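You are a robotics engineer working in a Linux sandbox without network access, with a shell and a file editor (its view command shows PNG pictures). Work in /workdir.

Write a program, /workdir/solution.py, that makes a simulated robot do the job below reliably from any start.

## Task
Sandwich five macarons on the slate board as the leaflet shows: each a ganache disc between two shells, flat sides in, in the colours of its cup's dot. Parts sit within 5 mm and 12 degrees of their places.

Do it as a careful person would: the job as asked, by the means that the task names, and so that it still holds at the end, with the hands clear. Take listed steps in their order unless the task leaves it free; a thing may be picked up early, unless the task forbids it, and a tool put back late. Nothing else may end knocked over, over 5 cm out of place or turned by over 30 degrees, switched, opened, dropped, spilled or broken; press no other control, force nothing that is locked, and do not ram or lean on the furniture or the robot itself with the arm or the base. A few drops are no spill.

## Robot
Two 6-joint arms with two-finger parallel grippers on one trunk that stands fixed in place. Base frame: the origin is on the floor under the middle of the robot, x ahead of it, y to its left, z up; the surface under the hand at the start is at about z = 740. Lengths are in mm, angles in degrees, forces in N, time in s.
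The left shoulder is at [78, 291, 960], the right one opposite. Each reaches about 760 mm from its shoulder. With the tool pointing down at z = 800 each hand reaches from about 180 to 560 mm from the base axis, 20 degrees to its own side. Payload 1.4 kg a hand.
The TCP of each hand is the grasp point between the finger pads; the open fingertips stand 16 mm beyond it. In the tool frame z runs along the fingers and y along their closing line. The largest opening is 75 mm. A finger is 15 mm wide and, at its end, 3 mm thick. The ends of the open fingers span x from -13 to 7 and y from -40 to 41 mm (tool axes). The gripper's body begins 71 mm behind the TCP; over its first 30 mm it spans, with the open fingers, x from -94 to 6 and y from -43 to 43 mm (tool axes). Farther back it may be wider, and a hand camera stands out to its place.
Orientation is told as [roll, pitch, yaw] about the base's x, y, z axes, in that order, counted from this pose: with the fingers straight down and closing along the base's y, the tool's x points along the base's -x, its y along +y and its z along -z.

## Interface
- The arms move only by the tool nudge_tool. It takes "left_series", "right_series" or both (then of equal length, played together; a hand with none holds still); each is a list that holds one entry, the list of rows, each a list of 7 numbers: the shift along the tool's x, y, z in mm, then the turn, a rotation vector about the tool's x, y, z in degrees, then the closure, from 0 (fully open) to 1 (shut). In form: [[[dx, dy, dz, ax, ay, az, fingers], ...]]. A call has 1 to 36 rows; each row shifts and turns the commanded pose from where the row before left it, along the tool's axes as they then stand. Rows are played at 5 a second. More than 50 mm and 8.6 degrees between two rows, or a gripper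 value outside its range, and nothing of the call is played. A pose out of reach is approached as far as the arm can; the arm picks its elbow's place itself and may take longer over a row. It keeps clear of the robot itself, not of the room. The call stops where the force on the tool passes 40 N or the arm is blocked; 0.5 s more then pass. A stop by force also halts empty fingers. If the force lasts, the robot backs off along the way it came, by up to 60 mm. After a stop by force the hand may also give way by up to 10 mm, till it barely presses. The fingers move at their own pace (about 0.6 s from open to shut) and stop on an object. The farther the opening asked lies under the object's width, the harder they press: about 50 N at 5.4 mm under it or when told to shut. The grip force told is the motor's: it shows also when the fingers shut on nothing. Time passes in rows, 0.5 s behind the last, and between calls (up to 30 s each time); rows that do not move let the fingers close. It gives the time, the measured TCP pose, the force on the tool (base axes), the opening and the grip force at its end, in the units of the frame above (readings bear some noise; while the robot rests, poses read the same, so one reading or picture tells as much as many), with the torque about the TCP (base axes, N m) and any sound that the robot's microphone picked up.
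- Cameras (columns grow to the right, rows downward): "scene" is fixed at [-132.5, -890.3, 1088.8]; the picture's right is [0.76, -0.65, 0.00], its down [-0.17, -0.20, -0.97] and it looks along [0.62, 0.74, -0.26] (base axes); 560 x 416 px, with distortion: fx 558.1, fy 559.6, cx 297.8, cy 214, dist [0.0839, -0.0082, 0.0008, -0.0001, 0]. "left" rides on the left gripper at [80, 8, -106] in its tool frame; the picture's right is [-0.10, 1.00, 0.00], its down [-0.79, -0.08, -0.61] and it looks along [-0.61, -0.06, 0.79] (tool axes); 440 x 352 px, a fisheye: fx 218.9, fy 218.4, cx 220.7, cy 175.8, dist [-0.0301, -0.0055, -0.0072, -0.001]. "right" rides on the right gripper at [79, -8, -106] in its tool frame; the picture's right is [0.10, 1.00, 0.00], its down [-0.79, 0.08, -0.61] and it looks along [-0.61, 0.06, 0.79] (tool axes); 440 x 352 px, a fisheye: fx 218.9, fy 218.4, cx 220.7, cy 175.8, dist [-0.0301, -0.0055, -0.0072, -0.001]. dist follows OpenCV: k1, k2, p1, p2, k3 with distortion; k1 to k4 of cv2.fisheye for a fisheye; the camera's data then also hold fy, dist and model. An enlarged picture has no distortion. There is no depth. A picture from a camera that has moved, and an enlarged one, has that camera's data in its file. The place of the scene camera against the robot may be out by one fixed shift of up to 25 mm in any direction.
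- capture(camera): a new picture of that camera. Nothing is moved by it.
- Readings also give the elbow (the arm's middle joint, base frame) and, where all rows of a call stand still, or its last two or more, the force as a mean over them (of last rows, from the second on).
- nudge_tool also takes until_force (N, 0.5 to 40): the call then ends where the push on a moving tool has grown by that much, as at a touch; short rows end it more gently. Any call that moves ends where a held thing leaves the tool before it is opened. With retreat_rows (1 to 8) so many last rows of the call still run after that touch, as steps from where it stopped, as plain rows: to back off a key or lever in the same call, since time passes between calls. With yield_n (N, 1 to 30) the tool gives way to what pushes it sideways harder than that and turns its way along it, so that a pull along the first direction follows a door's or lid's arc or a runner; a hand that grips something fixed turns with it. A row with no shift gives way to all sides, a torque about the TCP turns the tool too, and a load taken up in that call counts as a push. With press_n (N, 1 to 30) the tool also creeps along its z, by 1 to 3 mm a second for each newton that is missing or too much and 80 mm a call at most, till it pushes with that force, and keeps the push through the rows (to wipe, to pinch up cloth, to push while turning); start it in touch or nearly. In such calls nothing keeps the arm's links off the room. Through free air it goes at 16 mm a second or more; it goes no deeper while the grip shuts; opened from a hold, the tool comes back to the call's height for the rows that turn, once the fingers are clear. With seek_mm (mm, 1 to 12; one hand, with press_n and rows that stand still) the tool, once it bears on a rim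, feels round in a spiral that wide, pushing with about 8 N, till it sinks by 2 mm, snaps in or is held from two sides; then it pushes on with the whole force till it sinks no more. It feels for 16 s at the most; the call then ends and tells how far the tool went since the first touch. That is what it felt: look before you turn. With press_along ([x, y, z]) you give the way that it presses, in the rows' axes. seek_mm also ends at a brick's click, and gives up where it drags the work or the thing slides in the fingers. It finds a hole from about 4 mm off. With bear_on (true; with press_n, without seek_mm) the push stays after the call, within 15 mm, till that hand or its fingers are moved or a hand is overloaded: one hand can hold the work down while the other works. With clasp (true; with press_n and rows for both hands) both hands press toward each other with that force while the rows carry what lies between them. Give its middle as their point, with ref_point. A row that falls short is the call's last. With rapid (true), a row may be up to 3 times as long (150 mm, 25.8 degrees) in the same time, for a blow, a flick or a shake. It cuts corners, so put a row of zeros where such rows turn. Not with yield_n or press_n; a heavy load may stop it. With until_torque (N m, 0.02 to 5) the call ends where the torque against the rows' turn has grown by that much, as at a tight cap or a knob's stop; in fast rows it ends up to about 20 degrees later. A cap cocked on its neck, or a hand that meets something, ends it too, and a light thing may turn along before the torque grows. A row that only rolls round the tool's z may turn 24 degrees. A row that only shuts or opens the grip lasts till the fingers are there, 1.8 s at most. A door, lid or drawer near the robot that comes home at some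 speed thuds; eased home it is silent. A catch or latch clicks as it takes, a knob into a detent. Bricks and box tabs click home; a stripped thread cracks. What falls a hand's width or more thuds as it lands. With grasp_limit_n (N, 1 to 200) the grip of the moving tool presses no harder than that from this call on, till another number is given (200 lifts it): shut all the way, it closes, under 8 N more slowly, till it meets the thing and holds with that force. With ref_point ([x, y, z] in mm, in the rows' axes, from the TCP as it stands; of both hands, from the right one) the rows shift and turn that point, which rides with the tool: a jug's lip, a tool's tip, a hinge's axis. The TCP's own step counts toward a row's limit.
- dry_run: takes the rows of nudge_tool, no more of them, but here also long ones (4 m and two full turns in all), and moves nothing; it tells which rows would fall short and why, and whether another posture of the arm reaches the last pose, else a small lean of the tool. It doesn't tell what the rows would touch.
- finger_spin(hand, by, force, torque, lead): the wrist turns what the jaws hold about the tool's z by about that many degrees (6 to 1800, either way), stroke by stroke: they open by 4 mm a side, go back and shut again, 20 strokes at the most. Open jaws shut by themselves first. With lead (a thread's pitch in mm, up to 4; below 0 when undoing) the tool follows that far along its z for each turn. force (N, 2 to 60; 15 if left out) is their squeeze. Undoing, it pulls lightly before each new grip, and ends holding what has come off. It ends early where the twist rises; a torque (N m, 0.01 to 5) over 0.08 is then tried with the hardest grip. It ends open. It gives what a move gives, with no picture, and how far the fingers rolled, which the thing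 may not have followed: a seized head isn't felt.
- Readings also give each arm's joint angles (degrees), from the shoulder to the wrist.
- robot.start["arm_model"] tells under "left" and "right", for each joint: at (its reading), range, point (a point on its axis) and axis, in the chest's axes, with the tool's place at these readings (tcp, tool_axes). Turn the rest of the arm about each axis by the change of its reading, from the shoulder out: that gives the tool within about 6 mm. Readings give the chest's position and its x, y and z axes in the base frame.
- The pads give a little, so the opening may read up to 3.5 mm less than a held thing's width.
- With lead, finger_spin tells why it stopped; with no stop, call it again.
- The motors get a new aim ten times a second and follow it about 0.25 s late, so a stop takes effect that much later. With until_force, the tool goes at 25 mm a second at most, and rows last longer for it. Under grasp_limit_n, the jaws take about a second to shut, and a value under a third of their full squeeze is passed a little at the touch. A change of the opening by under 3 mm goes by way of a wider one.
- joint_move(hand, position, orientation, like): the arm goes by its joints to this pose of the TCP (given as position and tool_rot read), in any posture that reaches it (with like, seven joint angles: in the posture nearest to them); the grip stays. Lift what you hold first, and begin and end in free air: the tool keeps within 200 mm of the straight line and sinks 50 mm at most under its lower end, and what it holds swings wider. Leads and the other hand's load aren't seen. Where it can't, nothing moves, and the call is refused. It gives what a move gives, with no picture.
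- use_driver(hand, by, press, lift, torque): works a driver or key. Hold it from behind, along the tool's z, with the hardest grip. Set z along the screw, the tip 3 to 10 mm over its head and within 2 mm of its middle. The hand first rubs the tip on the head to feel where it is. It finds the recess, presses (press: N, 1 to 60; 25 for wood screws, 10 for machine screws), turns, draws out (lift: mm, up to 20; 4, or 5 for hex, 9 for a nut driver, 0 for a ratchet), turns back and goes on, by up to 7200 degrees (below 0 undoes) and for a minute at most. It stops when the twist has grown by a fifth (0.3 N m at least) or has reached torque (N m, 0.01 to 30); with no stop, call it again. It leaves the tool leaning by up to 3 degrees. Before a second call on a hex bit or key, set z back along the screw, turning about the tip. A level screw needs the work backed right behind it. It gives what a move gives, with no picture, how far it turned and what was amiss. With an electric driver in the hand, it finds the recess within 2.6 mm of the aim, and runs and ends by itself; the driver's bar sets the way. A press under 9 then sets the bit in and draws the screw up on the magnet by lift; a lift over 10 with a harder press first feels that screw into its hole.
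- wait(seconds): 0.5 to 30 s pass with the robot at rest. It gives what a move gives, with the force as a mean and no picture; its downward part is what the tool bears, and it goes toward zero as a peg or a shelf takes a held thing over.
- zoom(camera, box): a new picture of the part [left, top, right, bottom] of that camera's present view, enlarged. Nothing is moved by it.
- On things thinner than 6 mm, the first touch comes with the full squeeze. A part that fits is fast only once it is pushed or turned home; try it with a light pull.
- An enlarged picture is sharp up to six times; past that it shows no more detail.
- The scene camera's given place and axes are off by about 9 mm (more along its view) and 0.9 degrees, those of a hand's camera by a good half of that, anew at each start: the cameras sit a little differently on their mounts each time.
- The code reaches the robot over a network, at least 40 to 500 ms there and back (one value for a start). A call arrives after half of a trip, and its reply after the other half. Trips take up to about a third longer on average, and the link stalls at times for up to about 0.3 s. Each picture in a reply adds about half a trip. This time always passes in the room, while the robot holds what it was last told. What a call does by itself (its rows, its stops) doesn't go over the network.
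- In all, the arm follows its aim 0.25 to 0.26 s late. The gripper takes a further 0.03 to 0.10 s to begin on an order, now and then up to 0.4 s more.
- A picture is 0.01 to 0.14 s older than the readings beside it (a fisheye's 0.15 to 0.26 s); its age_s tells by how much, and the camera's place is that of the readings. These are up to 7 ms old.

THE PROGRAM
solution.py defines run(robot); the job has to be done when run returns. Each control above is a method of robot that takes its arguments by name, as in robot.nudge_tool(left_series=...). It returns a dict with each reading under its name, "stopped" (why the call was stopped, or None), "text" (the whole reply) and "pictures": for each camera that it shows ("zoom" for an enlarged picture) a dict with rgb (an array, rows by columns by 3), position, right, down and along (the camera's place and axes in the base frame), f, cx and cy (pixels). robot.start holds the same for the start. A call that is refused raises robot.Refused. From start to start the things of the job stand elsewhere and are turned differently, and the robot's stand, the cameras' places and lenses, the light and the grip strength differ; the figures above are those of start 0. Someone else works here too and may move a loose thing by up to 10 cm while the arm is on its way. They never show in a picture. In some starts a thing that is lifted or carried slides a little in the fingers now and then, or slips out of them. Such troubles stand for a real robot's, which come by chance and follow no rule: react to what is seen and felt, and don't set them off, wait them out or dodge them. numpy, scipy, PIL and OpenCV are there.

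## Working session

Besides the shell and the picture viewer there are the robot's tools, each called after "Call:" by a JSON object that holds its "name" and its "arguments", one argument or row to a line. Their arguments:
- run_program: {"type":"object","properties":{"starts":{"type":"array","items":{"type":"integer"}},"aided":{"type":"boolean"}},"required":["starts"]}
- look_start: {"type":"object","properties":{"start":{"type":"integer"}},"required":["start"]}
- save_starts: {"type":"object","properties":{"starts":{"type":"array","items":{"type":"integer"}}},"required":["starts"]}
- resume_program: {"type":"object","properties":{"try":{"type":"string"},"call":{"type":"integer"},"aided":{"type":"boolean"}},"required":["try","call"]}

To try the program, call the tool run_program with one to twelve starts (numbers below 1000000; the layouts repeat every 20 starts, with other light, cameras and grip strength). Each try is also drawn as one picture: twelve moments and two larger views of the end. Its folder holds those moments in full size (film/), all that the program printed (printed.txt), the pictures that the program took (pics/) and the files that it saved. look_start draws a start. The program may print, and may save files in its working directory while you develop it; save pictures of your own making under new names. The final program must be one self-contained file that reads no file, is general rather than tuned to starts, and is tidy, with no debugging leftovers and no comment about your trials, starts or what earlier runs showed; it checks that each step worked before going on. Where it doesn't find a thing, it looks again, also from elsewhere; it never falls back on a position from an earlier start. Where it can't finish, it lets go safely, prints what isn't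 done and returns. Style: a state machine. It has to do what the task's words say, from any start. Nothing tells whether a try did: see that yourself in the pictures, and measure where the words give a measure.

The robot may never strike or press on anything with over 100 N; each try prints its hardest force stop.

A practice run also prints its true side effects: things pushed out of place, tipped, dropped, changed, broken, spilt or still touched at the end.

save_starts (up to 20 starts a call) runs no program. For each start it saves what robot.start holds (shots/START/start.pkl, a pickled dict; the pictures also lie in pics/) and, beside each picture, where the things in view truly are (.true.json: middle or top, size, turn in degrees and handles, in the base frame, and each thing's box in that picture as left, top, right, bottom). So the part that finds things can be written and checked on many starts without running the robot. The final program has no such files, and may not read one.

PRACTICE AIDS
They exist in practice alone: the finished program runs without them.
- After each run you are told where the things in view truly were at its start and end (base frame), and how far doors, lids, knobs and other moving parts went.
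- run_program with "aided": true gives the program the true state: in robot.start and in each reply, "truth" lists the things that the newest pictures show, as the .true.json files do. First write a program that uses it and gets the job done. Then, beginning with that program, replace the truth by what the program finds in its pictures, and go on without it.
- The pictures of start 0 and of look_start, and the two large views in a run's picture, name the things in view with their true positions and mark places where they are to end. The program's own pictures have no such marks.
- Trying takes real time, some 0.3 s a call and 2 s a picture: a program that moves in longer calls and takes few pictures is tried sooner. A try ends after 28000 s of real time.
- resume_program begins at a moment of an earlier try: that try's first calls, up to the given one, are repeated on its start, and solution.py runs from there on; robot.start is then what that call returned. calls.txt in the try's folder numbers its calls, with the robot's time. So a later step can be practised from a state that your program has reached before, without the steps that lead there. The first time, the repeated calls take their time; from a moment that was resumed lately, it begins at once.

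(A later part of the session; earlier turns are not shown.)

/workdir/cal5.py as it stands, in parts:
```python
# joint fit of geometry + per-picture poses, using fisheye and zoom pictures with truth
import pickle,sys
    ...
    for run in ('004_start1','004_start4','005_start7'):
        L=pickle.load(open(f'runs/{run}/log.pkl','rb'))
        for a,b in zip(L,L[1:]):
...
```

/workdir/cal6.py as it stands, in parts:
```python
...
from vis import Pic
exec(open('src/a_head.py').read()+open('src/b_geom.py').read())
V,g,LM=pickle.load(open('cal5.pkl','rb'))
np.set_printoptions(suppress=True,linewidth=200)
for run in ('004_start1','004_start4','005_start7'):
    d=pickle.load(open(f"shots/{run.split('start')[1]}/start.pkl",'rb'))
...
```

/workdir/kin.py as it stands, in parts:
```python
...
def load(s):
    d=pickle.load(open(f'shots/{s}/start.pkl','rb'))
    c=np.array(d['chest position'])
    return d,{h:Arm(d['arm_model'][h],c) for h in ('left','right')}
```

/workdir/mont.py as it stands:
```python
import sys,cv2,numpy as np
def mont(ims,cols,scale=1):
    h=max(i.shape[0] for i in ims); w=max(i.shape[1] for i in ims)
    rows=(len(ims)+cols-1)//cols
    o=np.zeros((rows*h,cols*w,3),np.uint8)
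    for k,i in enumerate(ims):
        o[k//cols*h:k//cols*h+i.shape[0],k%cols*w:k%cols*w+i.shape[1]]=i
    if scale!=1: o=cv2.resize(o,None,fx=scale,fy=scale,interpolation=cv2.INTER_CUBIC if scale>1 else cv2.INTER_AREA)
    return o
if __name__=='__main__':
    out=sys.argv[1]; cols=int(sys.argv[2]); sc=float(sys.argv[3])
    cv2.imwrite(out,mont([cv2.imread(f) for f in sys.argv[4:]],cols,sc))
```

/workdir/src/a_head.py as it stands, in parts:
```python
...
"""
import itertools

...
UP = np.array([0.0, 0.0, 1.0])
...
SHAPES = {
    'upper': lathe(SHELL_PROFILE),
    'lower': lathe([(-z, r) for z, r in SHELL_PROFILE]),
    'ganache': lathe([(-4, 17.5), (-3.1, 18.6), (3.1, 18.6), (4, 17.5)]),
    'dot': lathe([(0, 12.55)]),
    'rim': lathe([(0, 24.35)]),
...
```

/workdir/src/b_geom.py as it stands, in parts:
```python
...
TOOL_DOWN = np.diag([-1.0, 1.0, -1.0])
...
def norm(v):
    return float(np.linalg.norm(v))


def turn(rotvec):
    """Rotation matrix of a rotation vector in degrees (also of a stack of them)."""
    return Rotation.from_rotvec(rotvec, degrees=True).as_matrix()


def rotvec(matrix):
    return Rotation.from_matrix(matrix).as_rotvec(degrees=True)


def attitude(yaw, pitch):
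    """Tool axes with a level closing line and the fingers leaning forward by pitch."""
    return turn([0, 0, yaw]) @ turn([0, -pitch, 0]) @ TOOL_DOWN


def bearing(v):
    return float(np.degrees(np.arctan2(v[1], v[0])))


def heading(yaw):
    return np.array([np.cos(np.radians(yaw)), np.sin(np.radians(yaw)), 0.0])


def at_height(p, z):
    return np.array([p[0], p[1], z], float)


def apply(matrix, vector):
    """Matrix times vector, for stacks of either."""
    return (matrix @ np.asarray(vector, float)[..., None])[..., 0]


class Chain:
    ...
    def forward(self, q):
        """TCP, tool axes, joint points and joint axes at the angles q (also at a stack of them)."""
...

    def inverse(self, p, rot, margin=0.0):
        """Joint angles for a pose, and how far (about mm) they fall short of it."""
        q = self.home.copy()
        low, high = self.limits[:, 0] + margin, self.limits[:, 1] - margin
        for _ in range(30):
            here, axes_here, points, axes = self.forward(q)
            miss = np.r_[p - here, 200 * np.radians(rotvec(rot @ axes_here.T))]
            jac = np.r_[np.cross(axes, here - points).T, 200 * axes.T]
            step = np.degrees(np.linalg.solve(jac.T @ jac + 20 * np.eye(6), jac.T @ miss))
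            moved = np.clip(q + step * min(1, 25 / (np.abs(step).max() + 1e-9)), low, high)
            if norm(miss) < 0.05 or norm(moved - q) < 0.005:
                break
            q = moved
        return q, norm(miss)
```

```bash
cd /workdir; python3 - <<'E'
import re
s=open('src/a_head.py').read()
s+='''DIAMETER = {'upper': 41.0, 'lower': 41.0, 'ganache': 37.2, 'dot': 25.1, 'rim': 48.7}
HALF_HEIGHT = {'lower': 5.0, 'ganache': 4.0, 'upper': 5.0}
LAYERS = ['lower', 'ganache', 'upper']
STACK_Z = {'lower': 759.0, 'ganache': 768.0, 'upper': 777.0}    # middles of the parts in a cup

SHELL_COLOURS = {'green': (150, 188, 111), 'yellow': (217, 188, 81), 'purple': (159, 123, 178),
                 'blue': (107, 156, 190), 'brown': (121, 83, 58)}
GANACHE_COLOURS = {'mango': (240, 150, 58), 'vanilla': (228, 222, 205), 'caramel': (212, 165, 100),
                   'raspberry': (187, 56, 70), 'chocolate': (84, 63, 51)}
COLOURS = {**SHELL_COLOURS, **GANACHE_COLOURS}
# Hue range (degrees) and least saturations by which coloured discs are cut out of a picture.
HUE_BANDS = [((6, 66), (0.24, 0.32, 0.42)), ((66, 145), (0.25,)), ((185, 228), (0.3, 0.37)),
             ((245, 320), (0.16, 0.22)), ((325, 368), (0.4,))]
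WHITE_LEVELS = (110, 130, 150, 170, 190, 210, 228, 243)

LEAFLET_HALF_WIDTH, LEAFLET_LEAN, LEAFLET_TOP = 210.0, 30.0, 1000.0

# ----------------------------------------------------------------- the robot

CAMERA_MOUNT = {'left': np.array([79.5, 7.8, -106.3]), 'right': np.array([79.5, -7.8, -106.3])}
FINGERTIP = np.array([6.5, 0.0, 16.0])      # tool frame: between the near corners of the tips
FULL_OPENING = 75.0
CLOSE_UP = [110, 70, 330, 246]              # part of a hand camera's view around the fingertips
# Corners of a finger and of the gripper's body (tool frame; a finger's y counts from its pad).
FINGER_ENDS = [np.array(corners, float) for corners in (
    [(6.5, 0, 16), (6.5, 3, 16), (-3.5, 0, 16), (-3.5, 3, 16), (6.5, 0, -12), (6.5, 7, -12), (-32, 0, -12)],
    [(6.5, 0, -12), (6.5, 7, -12), (-32, 0, -12), (6.5, 0, -66), (6.5, 28, -66), (-94, 0, -66), (-94, 24, -66)])]
GRIPPER_BODY = np.array([(x, y, z) for x in (6, -94) for y in (-62, 62) for z in (-62, -104)], float)
'''
open('src/a_head.py','w').write(s)
s=open('src/b_geom.py').read()
i=s.index('    def inverse(')
s=s[:i]+'''    def inverse(self, p, rot, margin=0.0):
        """Joint angles for a pose (also for a stack), and how far, about in mm, they fall short."""
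        q = np.broadcast_to(self.home, p.shape[:-1] + (6,)).copy()
        low, high = self.limits[:, 0] + margin, self.limits[:, 1] - margin
        for _ in range(20):
            here, rot_here, points, axes = self.forward(q)
            miss = np.concatenate([p - here, 200 * np.radians(rotvec(rot @ flip(rot_here)))], -1)
            jac = np.concatenate([np.cross(axes, here[..., None, :] - points), 200 * axes], -1)
            step = np.degrees(np.linalg.solve(jac @ flip(jac) + 20 * np.eye(6), jac @ miss[..., None]))[..., 0]
            step *= np.minimum(1, 25 / (np.abs(step).max(-1, keepdims=True) + 1e-9))
            q, before = np.clip(q + step, low, high), q
            if np.abs(q - before).max() < 0.003:
                break
        return q, np.linalg.norm(miss, axis=-1)
'''
s=s.replace('''def apply(matrix, vector):''','''def flip(matrix):
    """Transpose, for stacks too."""
    return np.swapaxes(matrix, -1, -2)


def apply(matrix, vector):''')
s=s.replace('''def at_height(p, z):''','''def gap(a, b):
    """Distance as seen from above."""
    return norm(np.subtract(a[:2], b[:2]))


def at_height(p, z):''')
s=s.replace('''    """Tool axes with a level closing line and the fingers leaning forward by pitch."""
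    return turn([0, 0, yaw]) @ turn([0, -pitch, 0]) @ TOOL_DOWN''','''    """Tool axes with a level closing line and the fingers leaning forward by pitch."""
    return turn(np.multiply.outer(yaw, UP)) @ turn(np.multiply.outer(pitch, [0, -1, 0])) @ TOOL_DOWN''')
open('src/b_geom.py','w').write(s)
E
cat > src/c_vision.py <<'E'


# ------------------------------------------------------------------ pictures

class View:
    """A hand camera's picture, the arm's angles, and the camera's true pose as far as it is known."""

    def __init__(self, picture, q, opening):
        self.rgb = picture['rgb'].astype(np.float32)
        self.focal = np.array([picture['f'], picture.get('fy', picture['f'])])
        self.middle = np.array([picture['cx'], picture['cy']])
        self.fisheye = picture['dist'] if picture.get('model') == 'fisheye' else None
        self.q, self.opening = q, opening
        self.pos = self.rot = None
        self.gripper = self.cover = None
        self.sightings = []

    def _stretch(self, angle):
        k, a2 = self.fisheye, np.minimum(angle ** 2, 1.7)
        return 1 + a2 * (k[0] + a2 * (k[1] + a2 * (k[2] + a2 * k[3])))

    def pixels(self, points):
        local = (np.asarray(points, float) - self.pos) @ self.rot
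        if self.fisheye is None:
            flat = local[..., :2] / np.maximum(local[..., 2:], 0.05 * np.linalg.norm(local, axis=-1, keepdims=True))
            return flat * self.focal + self.middle
        radius = np.maximum(np.linalg.norm(local[..., :2], axis=-1, keepdims=True), 1e-9)
        angle = np.arctan2(radius, local[..., 2:])
        return local[..., :2] / radius * angle * self._stretch(angle) * self.focal + self.middle

    def rays(self, pixels):
        flat = (np.asarray(pixels, float) - self.middle) / self.focal
        radius = np.maximum(np.linalg.norm(flat, axis=-1, keepdims=True), 1e-9)
        angle = np.arctan(radius)
        if self.fisheye is not None:
            for _ in range(8):
                angle = radius / self._stretch(angle)
        return np.concatenate([flat / radius * np.sin(angle), np.cos(angle)], -1) @ self.rot.T

    def on_plane(self, pixels, z):
        rays = self.rays(pixels)
        return self.pos + rays * (z - self.pos[2]) / np.minimum(rays[..., 2:], -0.02)

    def colours(self, pixels):
        grid = np.asarray(pixels, np.float32).reshape(-1, pixels.shape[-2], 2)
        return cv2.remap(self.rgb, grid, None, cv2.INTER_LINEAR).reshape(pixels.shape[:-1] + (3,))

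    def pixels_per_mm(self, point):
        return self.focal[0] / norm(point - self.pos)

    def _fill(self, points, level, margin):
        hull = cv2.convexHull(np.round(self.pixels(points)).astype(np.int32))
        cv2.fillConvexPoly(self.cover, hull, level)
        cv2.polylines(self.cover, [hull], True, level, max(1, int(2 * margin * self.pixels_per_mm(points.mean(0)))))

    def level(self, centre):
        """Of two things that overlap in the picture, the one with the higher level hides the other."""
        return float(centre[2] - 0.01 * gap(centre, self.pos))

    def block_out(self, things=()):
        """Note what the gripper and these (kind, centre) things hide."""
        self.cover = np.zeros(self.rgb.shape[:2], np.float32)
        for kind, centre in sorted(things, key=lambda thing: self.level(thing[1])):
            self._fill(SHAPES[kind] + centre, self.level(centre), 1.0)
        for corners in self.gripper:
            self._fill(corners, 1e4, 1.0)
        if self.fisheye is not None:
            rows, columns = np.indices(self.cover.shape)
            self.cover[np.hypot(columns - self.middle[0], rows - self.middle[1]) > 0.97 * self.focal[0]] = 1e4

    def shows(self, pixels, level=1e3):
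        """Which pixels lie in the picture with nothing of a higher level in front."""
        size = np.array(self.cover.shape[::-1])
        index = np.clip(np.round(pixels), 0, size - 1).astype(int)
        inside = ((pixels > 1) & (pixels < size - 2)).all(-1)
        return inside & (self.cover[index[..., 1], index[..., 0]] < level + 0.2)

    def ring(self, centre, radius, count=24):
        """Pixels of a level circle."""
        angles = np.linspace(0, 2 * np.pi, count, endpoint=False)
        return self.pixels(centre + radius * np.c_[np.cos(angles), np.sin(angles), np.zeros(count)])

    def colour_around(self, centre, radius, level=1e3):
        """Median colour on a level circle, or None where too little of it shows."""
        pixels = self.ring(centre, radius)
        seen = self.shows(pixels, level)
        return np.median(self.colours(pixels)[seen], 0) if seen.mean() > 0.3 else None


def chroma(rgb):
    return (rgb + 4) / np.sum(rgb + 4, axis=-1, keepdims=True)


def unlikeness(rgb, name):
    """How far a colour lies from a named one, whatever the exposure; under 1 is a fair match."""
    gains = np.geomspace(0.5, 1.9, 30)
    shades = np.minimum(np.outer(gains, COLOURS[name]), 255)
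    return float(np.min(np.linalg.norm(chroma(shades) - chroma(rgb), axis=1) / 0.05
                        + np.abs(np.log(shades.sum(1) / (rgb.sum() + 1))) / 0.3 + np.log(gains) ** 2 / 0.6))


def name_each(colours, names):
    """Give every colour its own name, so that they fit best together."""
    names = list(names)
    _, picks = linear_sum_assignment([[unlikeness(rgb, name) for name in names] for rgb in colours])
    return [names[i] for i in picks]


@dataclass
class Blob:
    """A round patch of one colour, taken back onto a level plane."""
    centre: np.ndarray
    width: float
    colour: np.ndarray
    flaw: float


def find_blobs(view, z, smallest, largest):
    """The round patches of about these widths that lie at height z."""
    smooth = cv2.GaussianBlur(view.rgb, (0, 0), 0.7)
    hue, saturation, value = cv2.split(cv2.cvtColor(smooth / 255, cv2.COLOR_RGB2HSV))
    masks = [((hue - low) % 360 < high - low) & (saturation > least) & (value > 0.1)
             for (low, high), leasts in HUE_BANDS for least in leasts]
    masks += [(smooth.min(2) > level) & (saturation < 0.3) for level in WHITE_LEVELS]
    blobs = []
    for mask in masks:
        for contour in cv2.findContours(mask.astype(np.uint8), cv2.RETR_LIST, cv2.CHAIN_APPROX_NONE)[0]:
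            blob = _as_blob(view, contour, z, smallest, largest)
            if blob is not None:
                blobs.append(blob)
    kept = []
    for blob in sorted(blobs, key=lambda b: b.flaw):
        if all(gap(blob.centre, other.centre) > 0.5 * other.width for other in kept):
            kept.append(blob)
    return kept


def _as_blob(view, contour, z, smallest, largest):
    area = -cv2.contourArea(contour, True)      # holes run the other way round
    if area < 30 or area < 0.85 * cv2.contourArea(cv2.convexHull(contour)):
        return None
    pixels = contour[:, 0].astype(float)
    points = view.on_plane(pixels, z)
    centre = points.mean(0)
    slope = gap(centre, view.pos) / (view.pos[2] - z)
    if slope > 6 or view.shows(pixels).mean() < 0.8:
        return None
    along = heading(bearing(centre - view.pos))
    frame = np.array([along, np.cross(UP, along)])
    local = (points - centre) @ frame.T
    length, width = np.ptp(local, axis=0) + 1 / view.pixels_per_mm(centre)
    fill = cv2.contourArea(local.astype(np.float32)) / (np.pi / 4 * np.prod(np.ptp(local, axis=0)) + 1e-6)
    if not (smallest < width < largest and 0.8 * width < length < 1.12 * width + 9 * slope and 0.88 < fill < 1.12):
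        return None
    centre = centre + (local.max(0) + local.min(0)) / 2 @ frame
    colour = view.colour_around(centre, 0.37 * width)
    if colour is None:
        return None
    return Blob(centre, width, colour, abs(fill - 1) + abs(2 * width / (smallest + largest) - 1))


@dataclass
class Sighting:
    """A thing's middle as measured in one picture: in the camera's frame, with its weights."""
    local: np.ndarray
    weights: np.ndarray
    share: float            # of the whole outline, the part that fitted
    agreement: float        # of the visible outline, the part that fitted
    mark: object = None     # what was seen
    spot: tuple = None      # for a feature of the board: its place on the board

    def centre(self, view):
        return view.pos + view.rot @ self.local

    def centre_at(self, view, z):
        """The middle, if it lies at height z, and by how many spreads its size disagrees with that."""
        centre = self.centre(view)
        rise = np.linalg.solve(self.weights.T @ self.weights, view.rot[2])
        spread = rise @ view.rot[2] + 0.8 ** 2
        return centre + view.rot @ rise * (z - centre[2]) / spread, (centre[2] - z) / np.sqrt(spread)


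def outline(view, kind, centre, count=56):
    """Points spaced along a shape's outline: their offsets from its middle, pixels and outward normals."""
    shape = SHAPES[kind]
    pixels = view.pixels(shape + centre)
    hull = cv2.convexHull(pixels.astype(np.float32), returnPoints=False)[:, 0]
    hull = np.r_[hull, hull[0]]
    run = np.r_[0, np.cumsum(np.linalg.norm(np.diff(pixels[hull], axis=0), axis=1))]
    stops = np.linspace(0, run[-1], count, endpoint=False)
    offsets = np.array([np.interp(stops, run, column) for column in shape[hull].T]).T
    pixels = view.pixels(offsets + centre)
    tangents = np.roll(pixels, -1, 0) - np.roll(pixels, 1, 0)
    normals = tangents[:, ::-1] * [1, -1] / (np.linalg.norm(tangents, axis=1, keepdims=True) + 1e-9)
    return offsets, pixels, normals * np.sign(np.sum(normals * (pixels - pixels.mean(0))))


def find_edges(view, pixels, normals, reach, colour):
    """Where along each normal the thing ends (in pixels), and whether that is clear.

    A coloured part ends where its hue ends, so that shade and shadow don't count.
    Without a colour, the steepest fall in brightness is taken."""
    steps = np.arange(-reach - 2, reach + 2.01, 0.5)
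    strip = view.colours(pixels[:, None] + normals[:, None] * steps[:, None])
    change = np.pad(strip[:, 2:] - strip[:, :-2], ((0, 0), (1, 1), (0, 0)))
    index, rows = np.arange(len(steps)), np.arange(len(pixels))
    if colour is None:
        strength = -change.sum(2) / np.sqrt(3)
        peak = strength.argmax(1)
    else:
        strength = np.linalg.norm(change, axis=2)
        end = np.argmin(np.cumsum(_foreignness(strip, colour) - 0.5, 1), 1)
        peak = np.argmax(strength * (np.abs(index - end[:, None] - 0.5) <= 3), 1)
    top = strength[rows, peak]
    weights = np.maximum(strength - 0.5 * top[:, None], 0) * (np.abs(index - peak[:, None]) <= 3)
    clear = (top > 6) & (peak > 2) & (peak < len(steps) - 3)
    return (weights * steps).sum(1) / np.maximum(weights.sum(1), 1e-6), clear


def _foreignness(strip, colour):
    """0 where a colour may be the part's own, lit or shaded; 1 where it is not."""
    own, tints = chroma(colour) - 1 / 3, chroma(strip) - 1 / 3
    ratio = strip.sum(2) / colour.sum()
    if norm(own) < 0.055 and colour.min() > 100:
        return np.clip(np.maximum(np.linalg.norm(tints - own, axis=2) / 0.07, (0.95 - ratio) / 0.4), 0, 1)
    along = tints @ own / norm(own)
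    across = np.linalg.norm(tints - along[..., None] * own / norm(own), axis=2)
    paler = (1 - along / norm(own)) / 0.75
    other_hue = across / (0.035 + 0.45 * np.maximum(along, 0))
    return np.clip(np.max([paler, other_hue, (ratio - 1.15) / 0.5], 0), 0, 1)


def fit_outline(view, kind, guess, reach=4.0):
    """Fit a shape's outline to the picture's edges, from a guess at most reach mm off."""
    centre, level = np.array(guess, float), view.level(guess)
    scale = view.pixels_per_mm(centre)
    if (centre - view.pos) @ view.rot[:, 2] < 40 or scale * DIAMETER[kind] < 11:
        return None
    colour = None
    if kind in LAYERS:
        colour = view.colour_around(centre + UP * HALF_HEIGHT[kind] * 0.8, 11, level)
        if colour is None:
            return None
    for span in (reach, reach / 2, 1.2):
        span = max(2.5, span * scale)
        offsets, pixels, normals = outline(view, kind, centre)
        seen = np.all([view.shows(pixels + normals * step, level) for step in (-2, 0, 2)], 0)
        shifts, clear = find_edges(view, pixels, normals, span, colour)
        use = seen & clear
        if use.sum() < 12:
            return None
        jac = np.array([((view.pixels(offsets + centre + axis) - pixels) * normals).sum(1) for axis in np.eye(3)]).T
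        jac, shifts, step = jac[use], shifts[use], np.zeros(3)
        tolerance = 0.35 + (0.3 if kind in LAYERS else 0.1) * scale
        for width in tolerance * np.array([8, 4, 3, 2, 1.5, 1, 1, 1]):
            weights = 1 / (1 + ((shifts - jac @ step) / width) ** 2) ** 2
            normal = jac.T @ (jac * weights[:, None])
            step = np.linalg.solve(normal + np.eye(3) * (width / 8) ** 2, jac.T @ (weights * shifts))
        centre = centre + step
    fitted = np.sum(np.abs(shifts - jac @ step) < 2 * tolerance)
    distance = norm(centre - view.pos)
    sight = (centre - view.pos) / distance
    size_error = (0.12 + 0.25 / scale) / (DIAMETER[kind] / 2)
    spread = (np.linalg.inv(normal / (1.5 * tolerance) ** 2 + np.eye(3) / 50 ** 2)
              + np.eye(3) * (0.1 + 0.2 / scale) ** 2 + np.outer(sight, sight) * (size_error * distance) ** 2)
    weights = np.linalg.cholesky(np.linalg.inv(spread)).T @ view.rot
    return Sighting((centre - view.pos) @ view.rot, weights, fitted / len(pixels), fitted / seen.sum())


def flatness(view, centre):
    """Near 1 if a shell lies flat side up (its top ends in a shaded brink), near 0 if dome up."""
    towards = bearing(view.pos - centre)
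    outward = np.array([heading(towards + a) for a in np.linspace(-50, 50, 15)])
    top, brink = view.pixels(centre + 16.5 * outward + 5 * UP), view.pixels(centre + 20.3 * outward + 2.2 * UP)
    seen = view.shows(top) & view.shows(brink)
    if seen.sum() < 6:
        return None
    return float(2 * (1 - np.median((view.colours(brink).sum(1) / (view.colours(top).sum(1) + 1))[seen])))


def find_fingertips(views, mount_pos, mount_rot):
    """The fingertips' middle in the camera's frame, from close-ups of the open fingers on a light ground."""
    step = 0.2
    xs, ys = np.arange(-22, 32, step), np.arange(-62, 62, step)
    plane = np.stack(np.broadcast_arrays(xs[:, None], ys, FINGERTIP[2]), -1)
    local = (plane - mount_pos) @ mount_rot
    light = np.max([view.colours(view.pixels(view.pos + local @ view.rot.T)).mean(2) for view in views], 0)
    finger, ground = np.percentile(light[:20], 8), np.median(light)
    if ground < 1.8 * finger:
        return None
    dark = cv2.morphologyEx((light < (finger + ground) / 2).astype(np.uint8), cv2.MORPH_OPEN, np.ones((5, 5)))
    labels = cv2.connectedComponents(dark)[1]
    corners = []
    for side in (-1, 1):
        rooted = labels[0][(labels[0] > 0) & (side * ys > 15)]
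        if not len(rooted):
            return None
        mask = labels == np.bincount(rooted).argmax()
        apex = np.nonzero(mask.any(1))[0].max()
        rows = mask[max(apex - int(7 / step), 0):max(apex - int(2 / step), 1)]
        if rows.sum(1).max() * step > 9:
            return None
        corners.append([xs[apex], side * (np.median([np.min(side * ys[row]) for row in rows]) - step / 2)])
    (x_a, y_a), (x_b, y_b) = corners
    scale = views[0].opening / (y_b - y_a)
    if abs(x_a - x_b) > 2.5 or not 0.85 < scale < 1.15:
        return None
    return scale * (np.array([(x_a + x_b) / 2, (y_a + y_b) / 2, FINGERTIP[2]]) - mount_pos) @ mount_rot
E
sed -i 's/^import itertools$/import itertools\nfrom dataclasses import dataclass, field/' src/a_head.py
cat > lib.py <<'E'
import pickle,glob,sys,json,time
exec(''.join(open(f).read() for f in sorted(glob.glob('/workdir/src/*.py'))))
from mont import mont
np.set_printoptions(suppress=True,linewidth=200,precision=2)
def raw_view(pic,side,R=None,p=None,opening=75.):
    v=View(pic,None,opening); Rc=Rotation.from_matrix(np.array([pic['right'],pic['down'],pic['along']]).T).as_matrix()
    v.rot=Rc if R is None else R; v.pos=np.array(pic['position']) if p is None else p
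    s=1 if side=='left' else -1
    Rm=Rotation.from_matrix(np.array([[-0.098*s,0.995,0],[-0.787,-0.078*s,-0.612],[-0.609,-0.06*s,0.791]]).T).as_matrix()
    Rt=v.rot@Rm.T; pt=v.pos-Rt@CAMERA_MOUNT[side]; v.Rm=Rm
    v.gripper=[pt+((c+[0,opening/2,0])*[1,sg,1])@Rt.T for c in FINGER_ENDS for sg in(1,-1)]+[pt+GRIPPER_BODY@Rt.T]
    v.block_out(); return v
E
cat > t2.py <<'E'
from lib import *
ims=[]
for run in ('004_start1','004_start4','005_start7'):
    L=pickle.load(open(f'runs/{run}/log.pkl','rb'))
    for h in ('left','right'):
        Z=[raw_view(e[3]['pictures']['zoom'],h) for e in L if e[0]=='zoom' and e[1]==h and 350<e[3]['pictures']['zoom']['f']<420]
        if not Z: continue
        print(run,h,'nominal',(FINGERTIP-CAMERA_MOUNT[h])@Z[0].Rm,'all',find_fingertips(Z,CAMERA_MOUNT[h],Z[0].Rm))
        print('   ',[None if (t:=find_fingertips([z],CAMERA_MOUNT[h],z.Rm)) is None else t.round(1).tolist() for z in Z])
for s in range(20):
    d=pickle.load(open(f'shots/{s}/start.pkl','rb')); o=[]
    for h in ('left','right'):
        v=raw_view(d['pictures'][h],h); t0=time.time()
        B=find_blobs(v,749,30,49); D=find_blobs(v,754,19,31)
        im=v.rgb[...,::-1].astype(np.uint8).copy(); im[v.cover>0]//=2
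        for b in B+D:
            n=min(COLOURS,key=lambda n:unlikeness(b.colour,n)); u=v.pixels(b.centre).astype(int)
            cv2.polylines(im,[v.ring(b.centre,b.width/2).astype(np.int32)],True,(0,0,255) if b.width>30.5 else (255,0,255))
            if b.width>30.5: cv2.putText(im,n[:2]+'%.1f'%unlikeness(b.colour,n),(int(u[0])-15,int(u[1])),0,0.35,(0,0,0))
        ims.append(im)
print(time.time()-t0)
cv2.imwrite('v/a.png',mont(ims[10:26],4))
E
python3 t2.py
```

```text
004_start1 left nominal [ -0.61 -16.78 141.65] all None
    [None, None, None, None, None, None, None, None, None, None, None, None, None]
004_start1 right nominal [  0.61 -16.78 141.65] all [ -1.6  -12.13 141.62]
    [None, None, None, None, None, None, None, [-2.2, -11.8, 137.6], [-1.4, -11.3, 134.1], None, None, None, None, None, None, None, None, None]
004_start4 left nominal [ -0.61 -16.78 141.65] all [  5.4  -12.03 138.62]
    [None, None, [5.4, -12.0, 138.6], None, None, None, None, None, None, None, None, None, None]
004_start4 right nominal [  0.61 -16.78 141.65] all None
    [None, None, None, None, None, None, None, None, None, None, None, None, None, None, None, None, None, None]
005_start7 right nominal [  0.61 -16.78 141.65] all [ -0.9  -13.98 153.46]
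    [None, None, [-0.9, -13.8, 152.7], None, None, [-1.4, -13.3, 149.9], None]
0.25305819511413574
```

View /workdir/v/a.png

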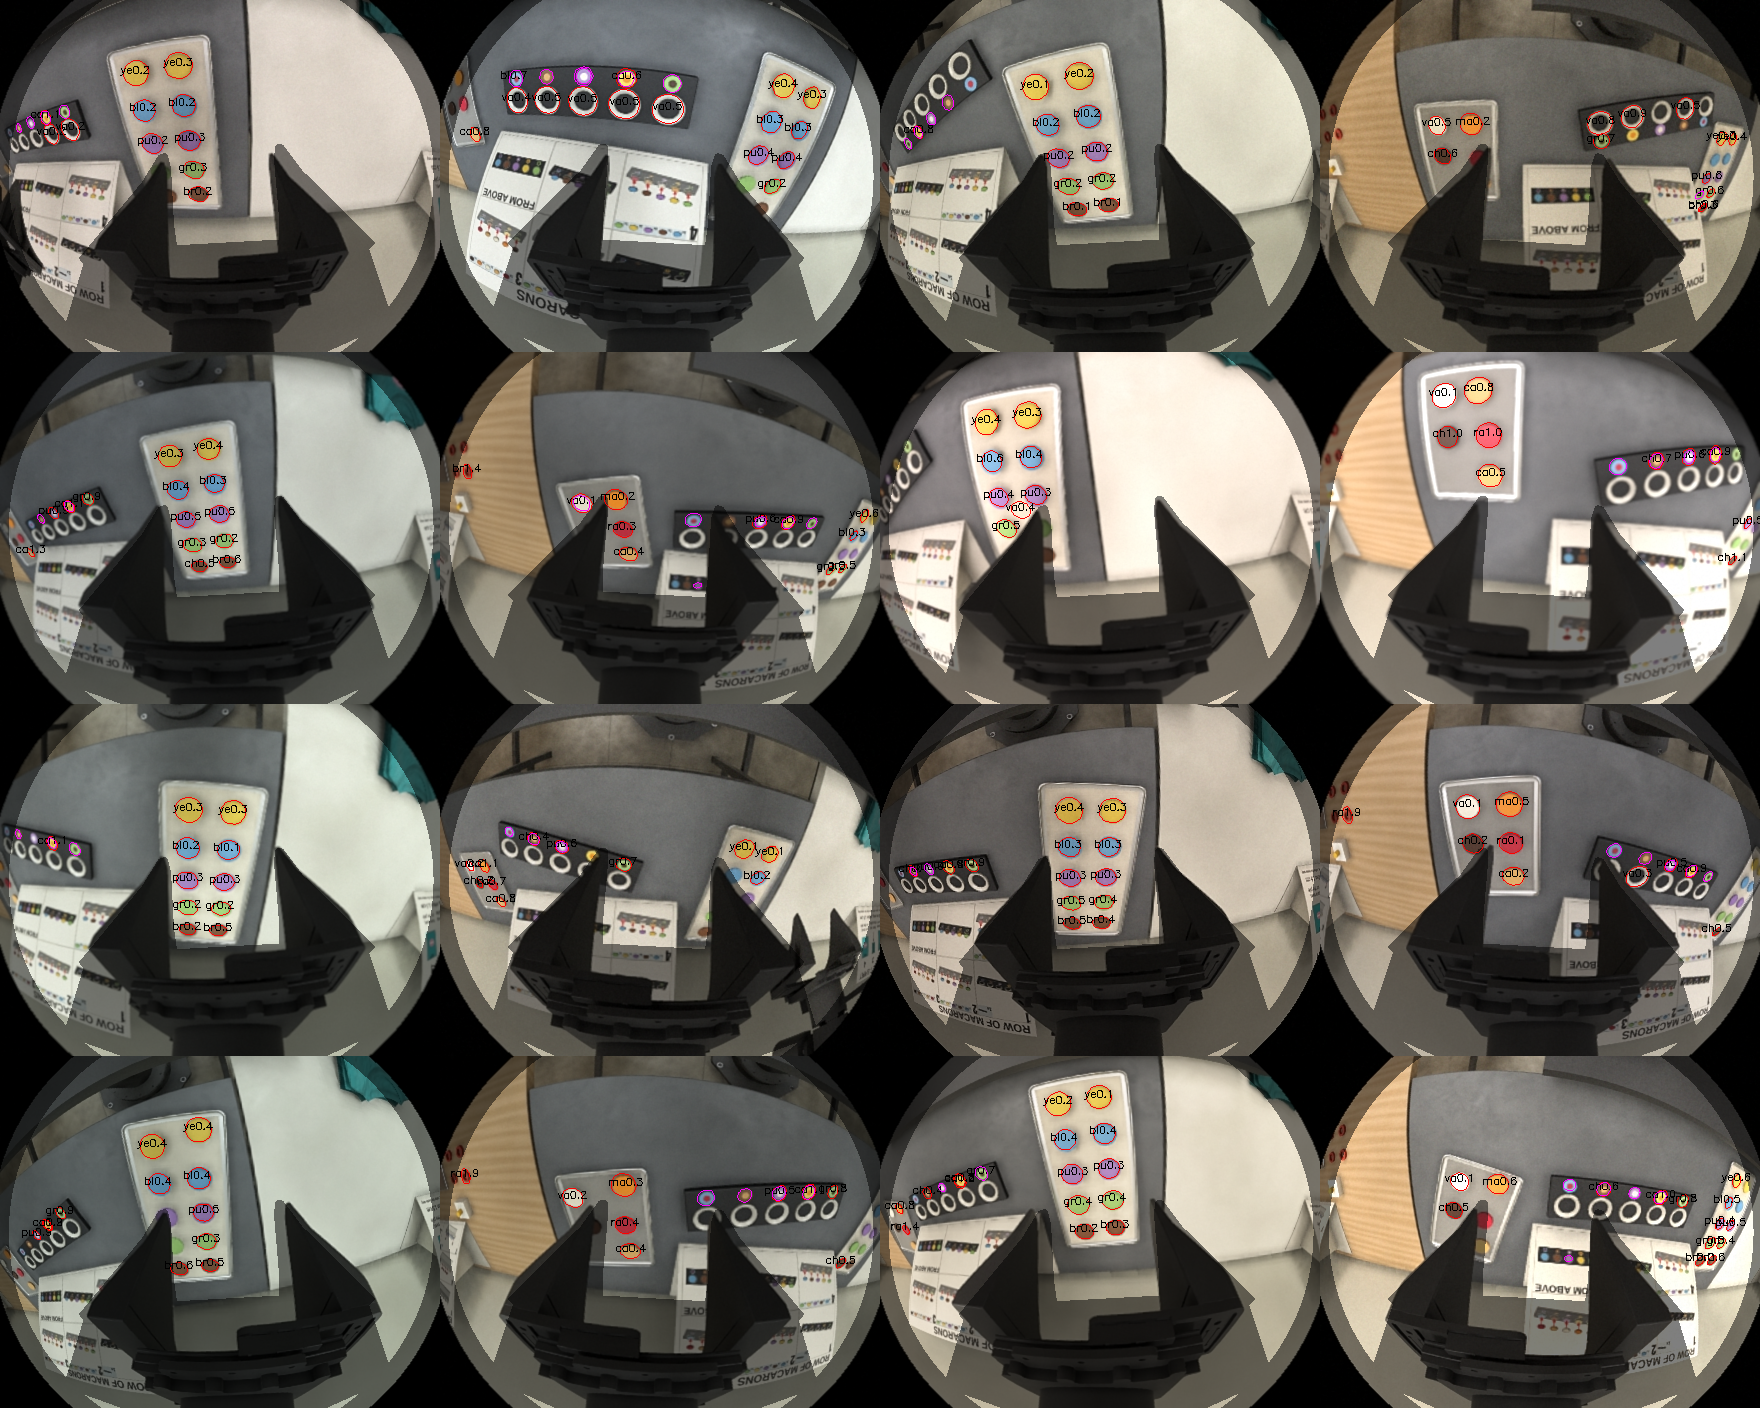

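```bash
cd /workdir; cat > t3.py <<'E'
from lib import *
ims=[]
for run in ('004_start1','004_start4','005_start7'):
    L=pickle.load(open(f'runs/{run}/log.pkl','rb'))
    for h in ('left','right'):
        Z=[raw_view(e[3]['pictures']['zoom'],h) for e in L if e[0]=='zoom' and e[1]==h and 350<e[3]['pictures']['zoom']['f']<420]
        if not Z: continue
        step=.2; xs, ys = np.arange(-22, 32, step), np.arange(-62, 62, step)
        plane = np.stack(np.broadcast_arrays(xs[:, None], ys, FINGERTIP[2]), -1); local=(plane-CAMERA_MOUNT[h])@Z[0].Rm
        A=[v.colours(v.pixels(v.pos + local @ v.rot.T)).mean(2) for v in Z]
        ims+= [cv2.cvtColor(a.astype(np.uint8),cv2.COLOR_GRAY2BGR) for a in (np.max(A,0),A[min(11,len(A)-1)])]
cv2.imwrite('v/a.png',mont(ims,2,0.8))
E
python3 t3.py
```

```text
(no output)
```

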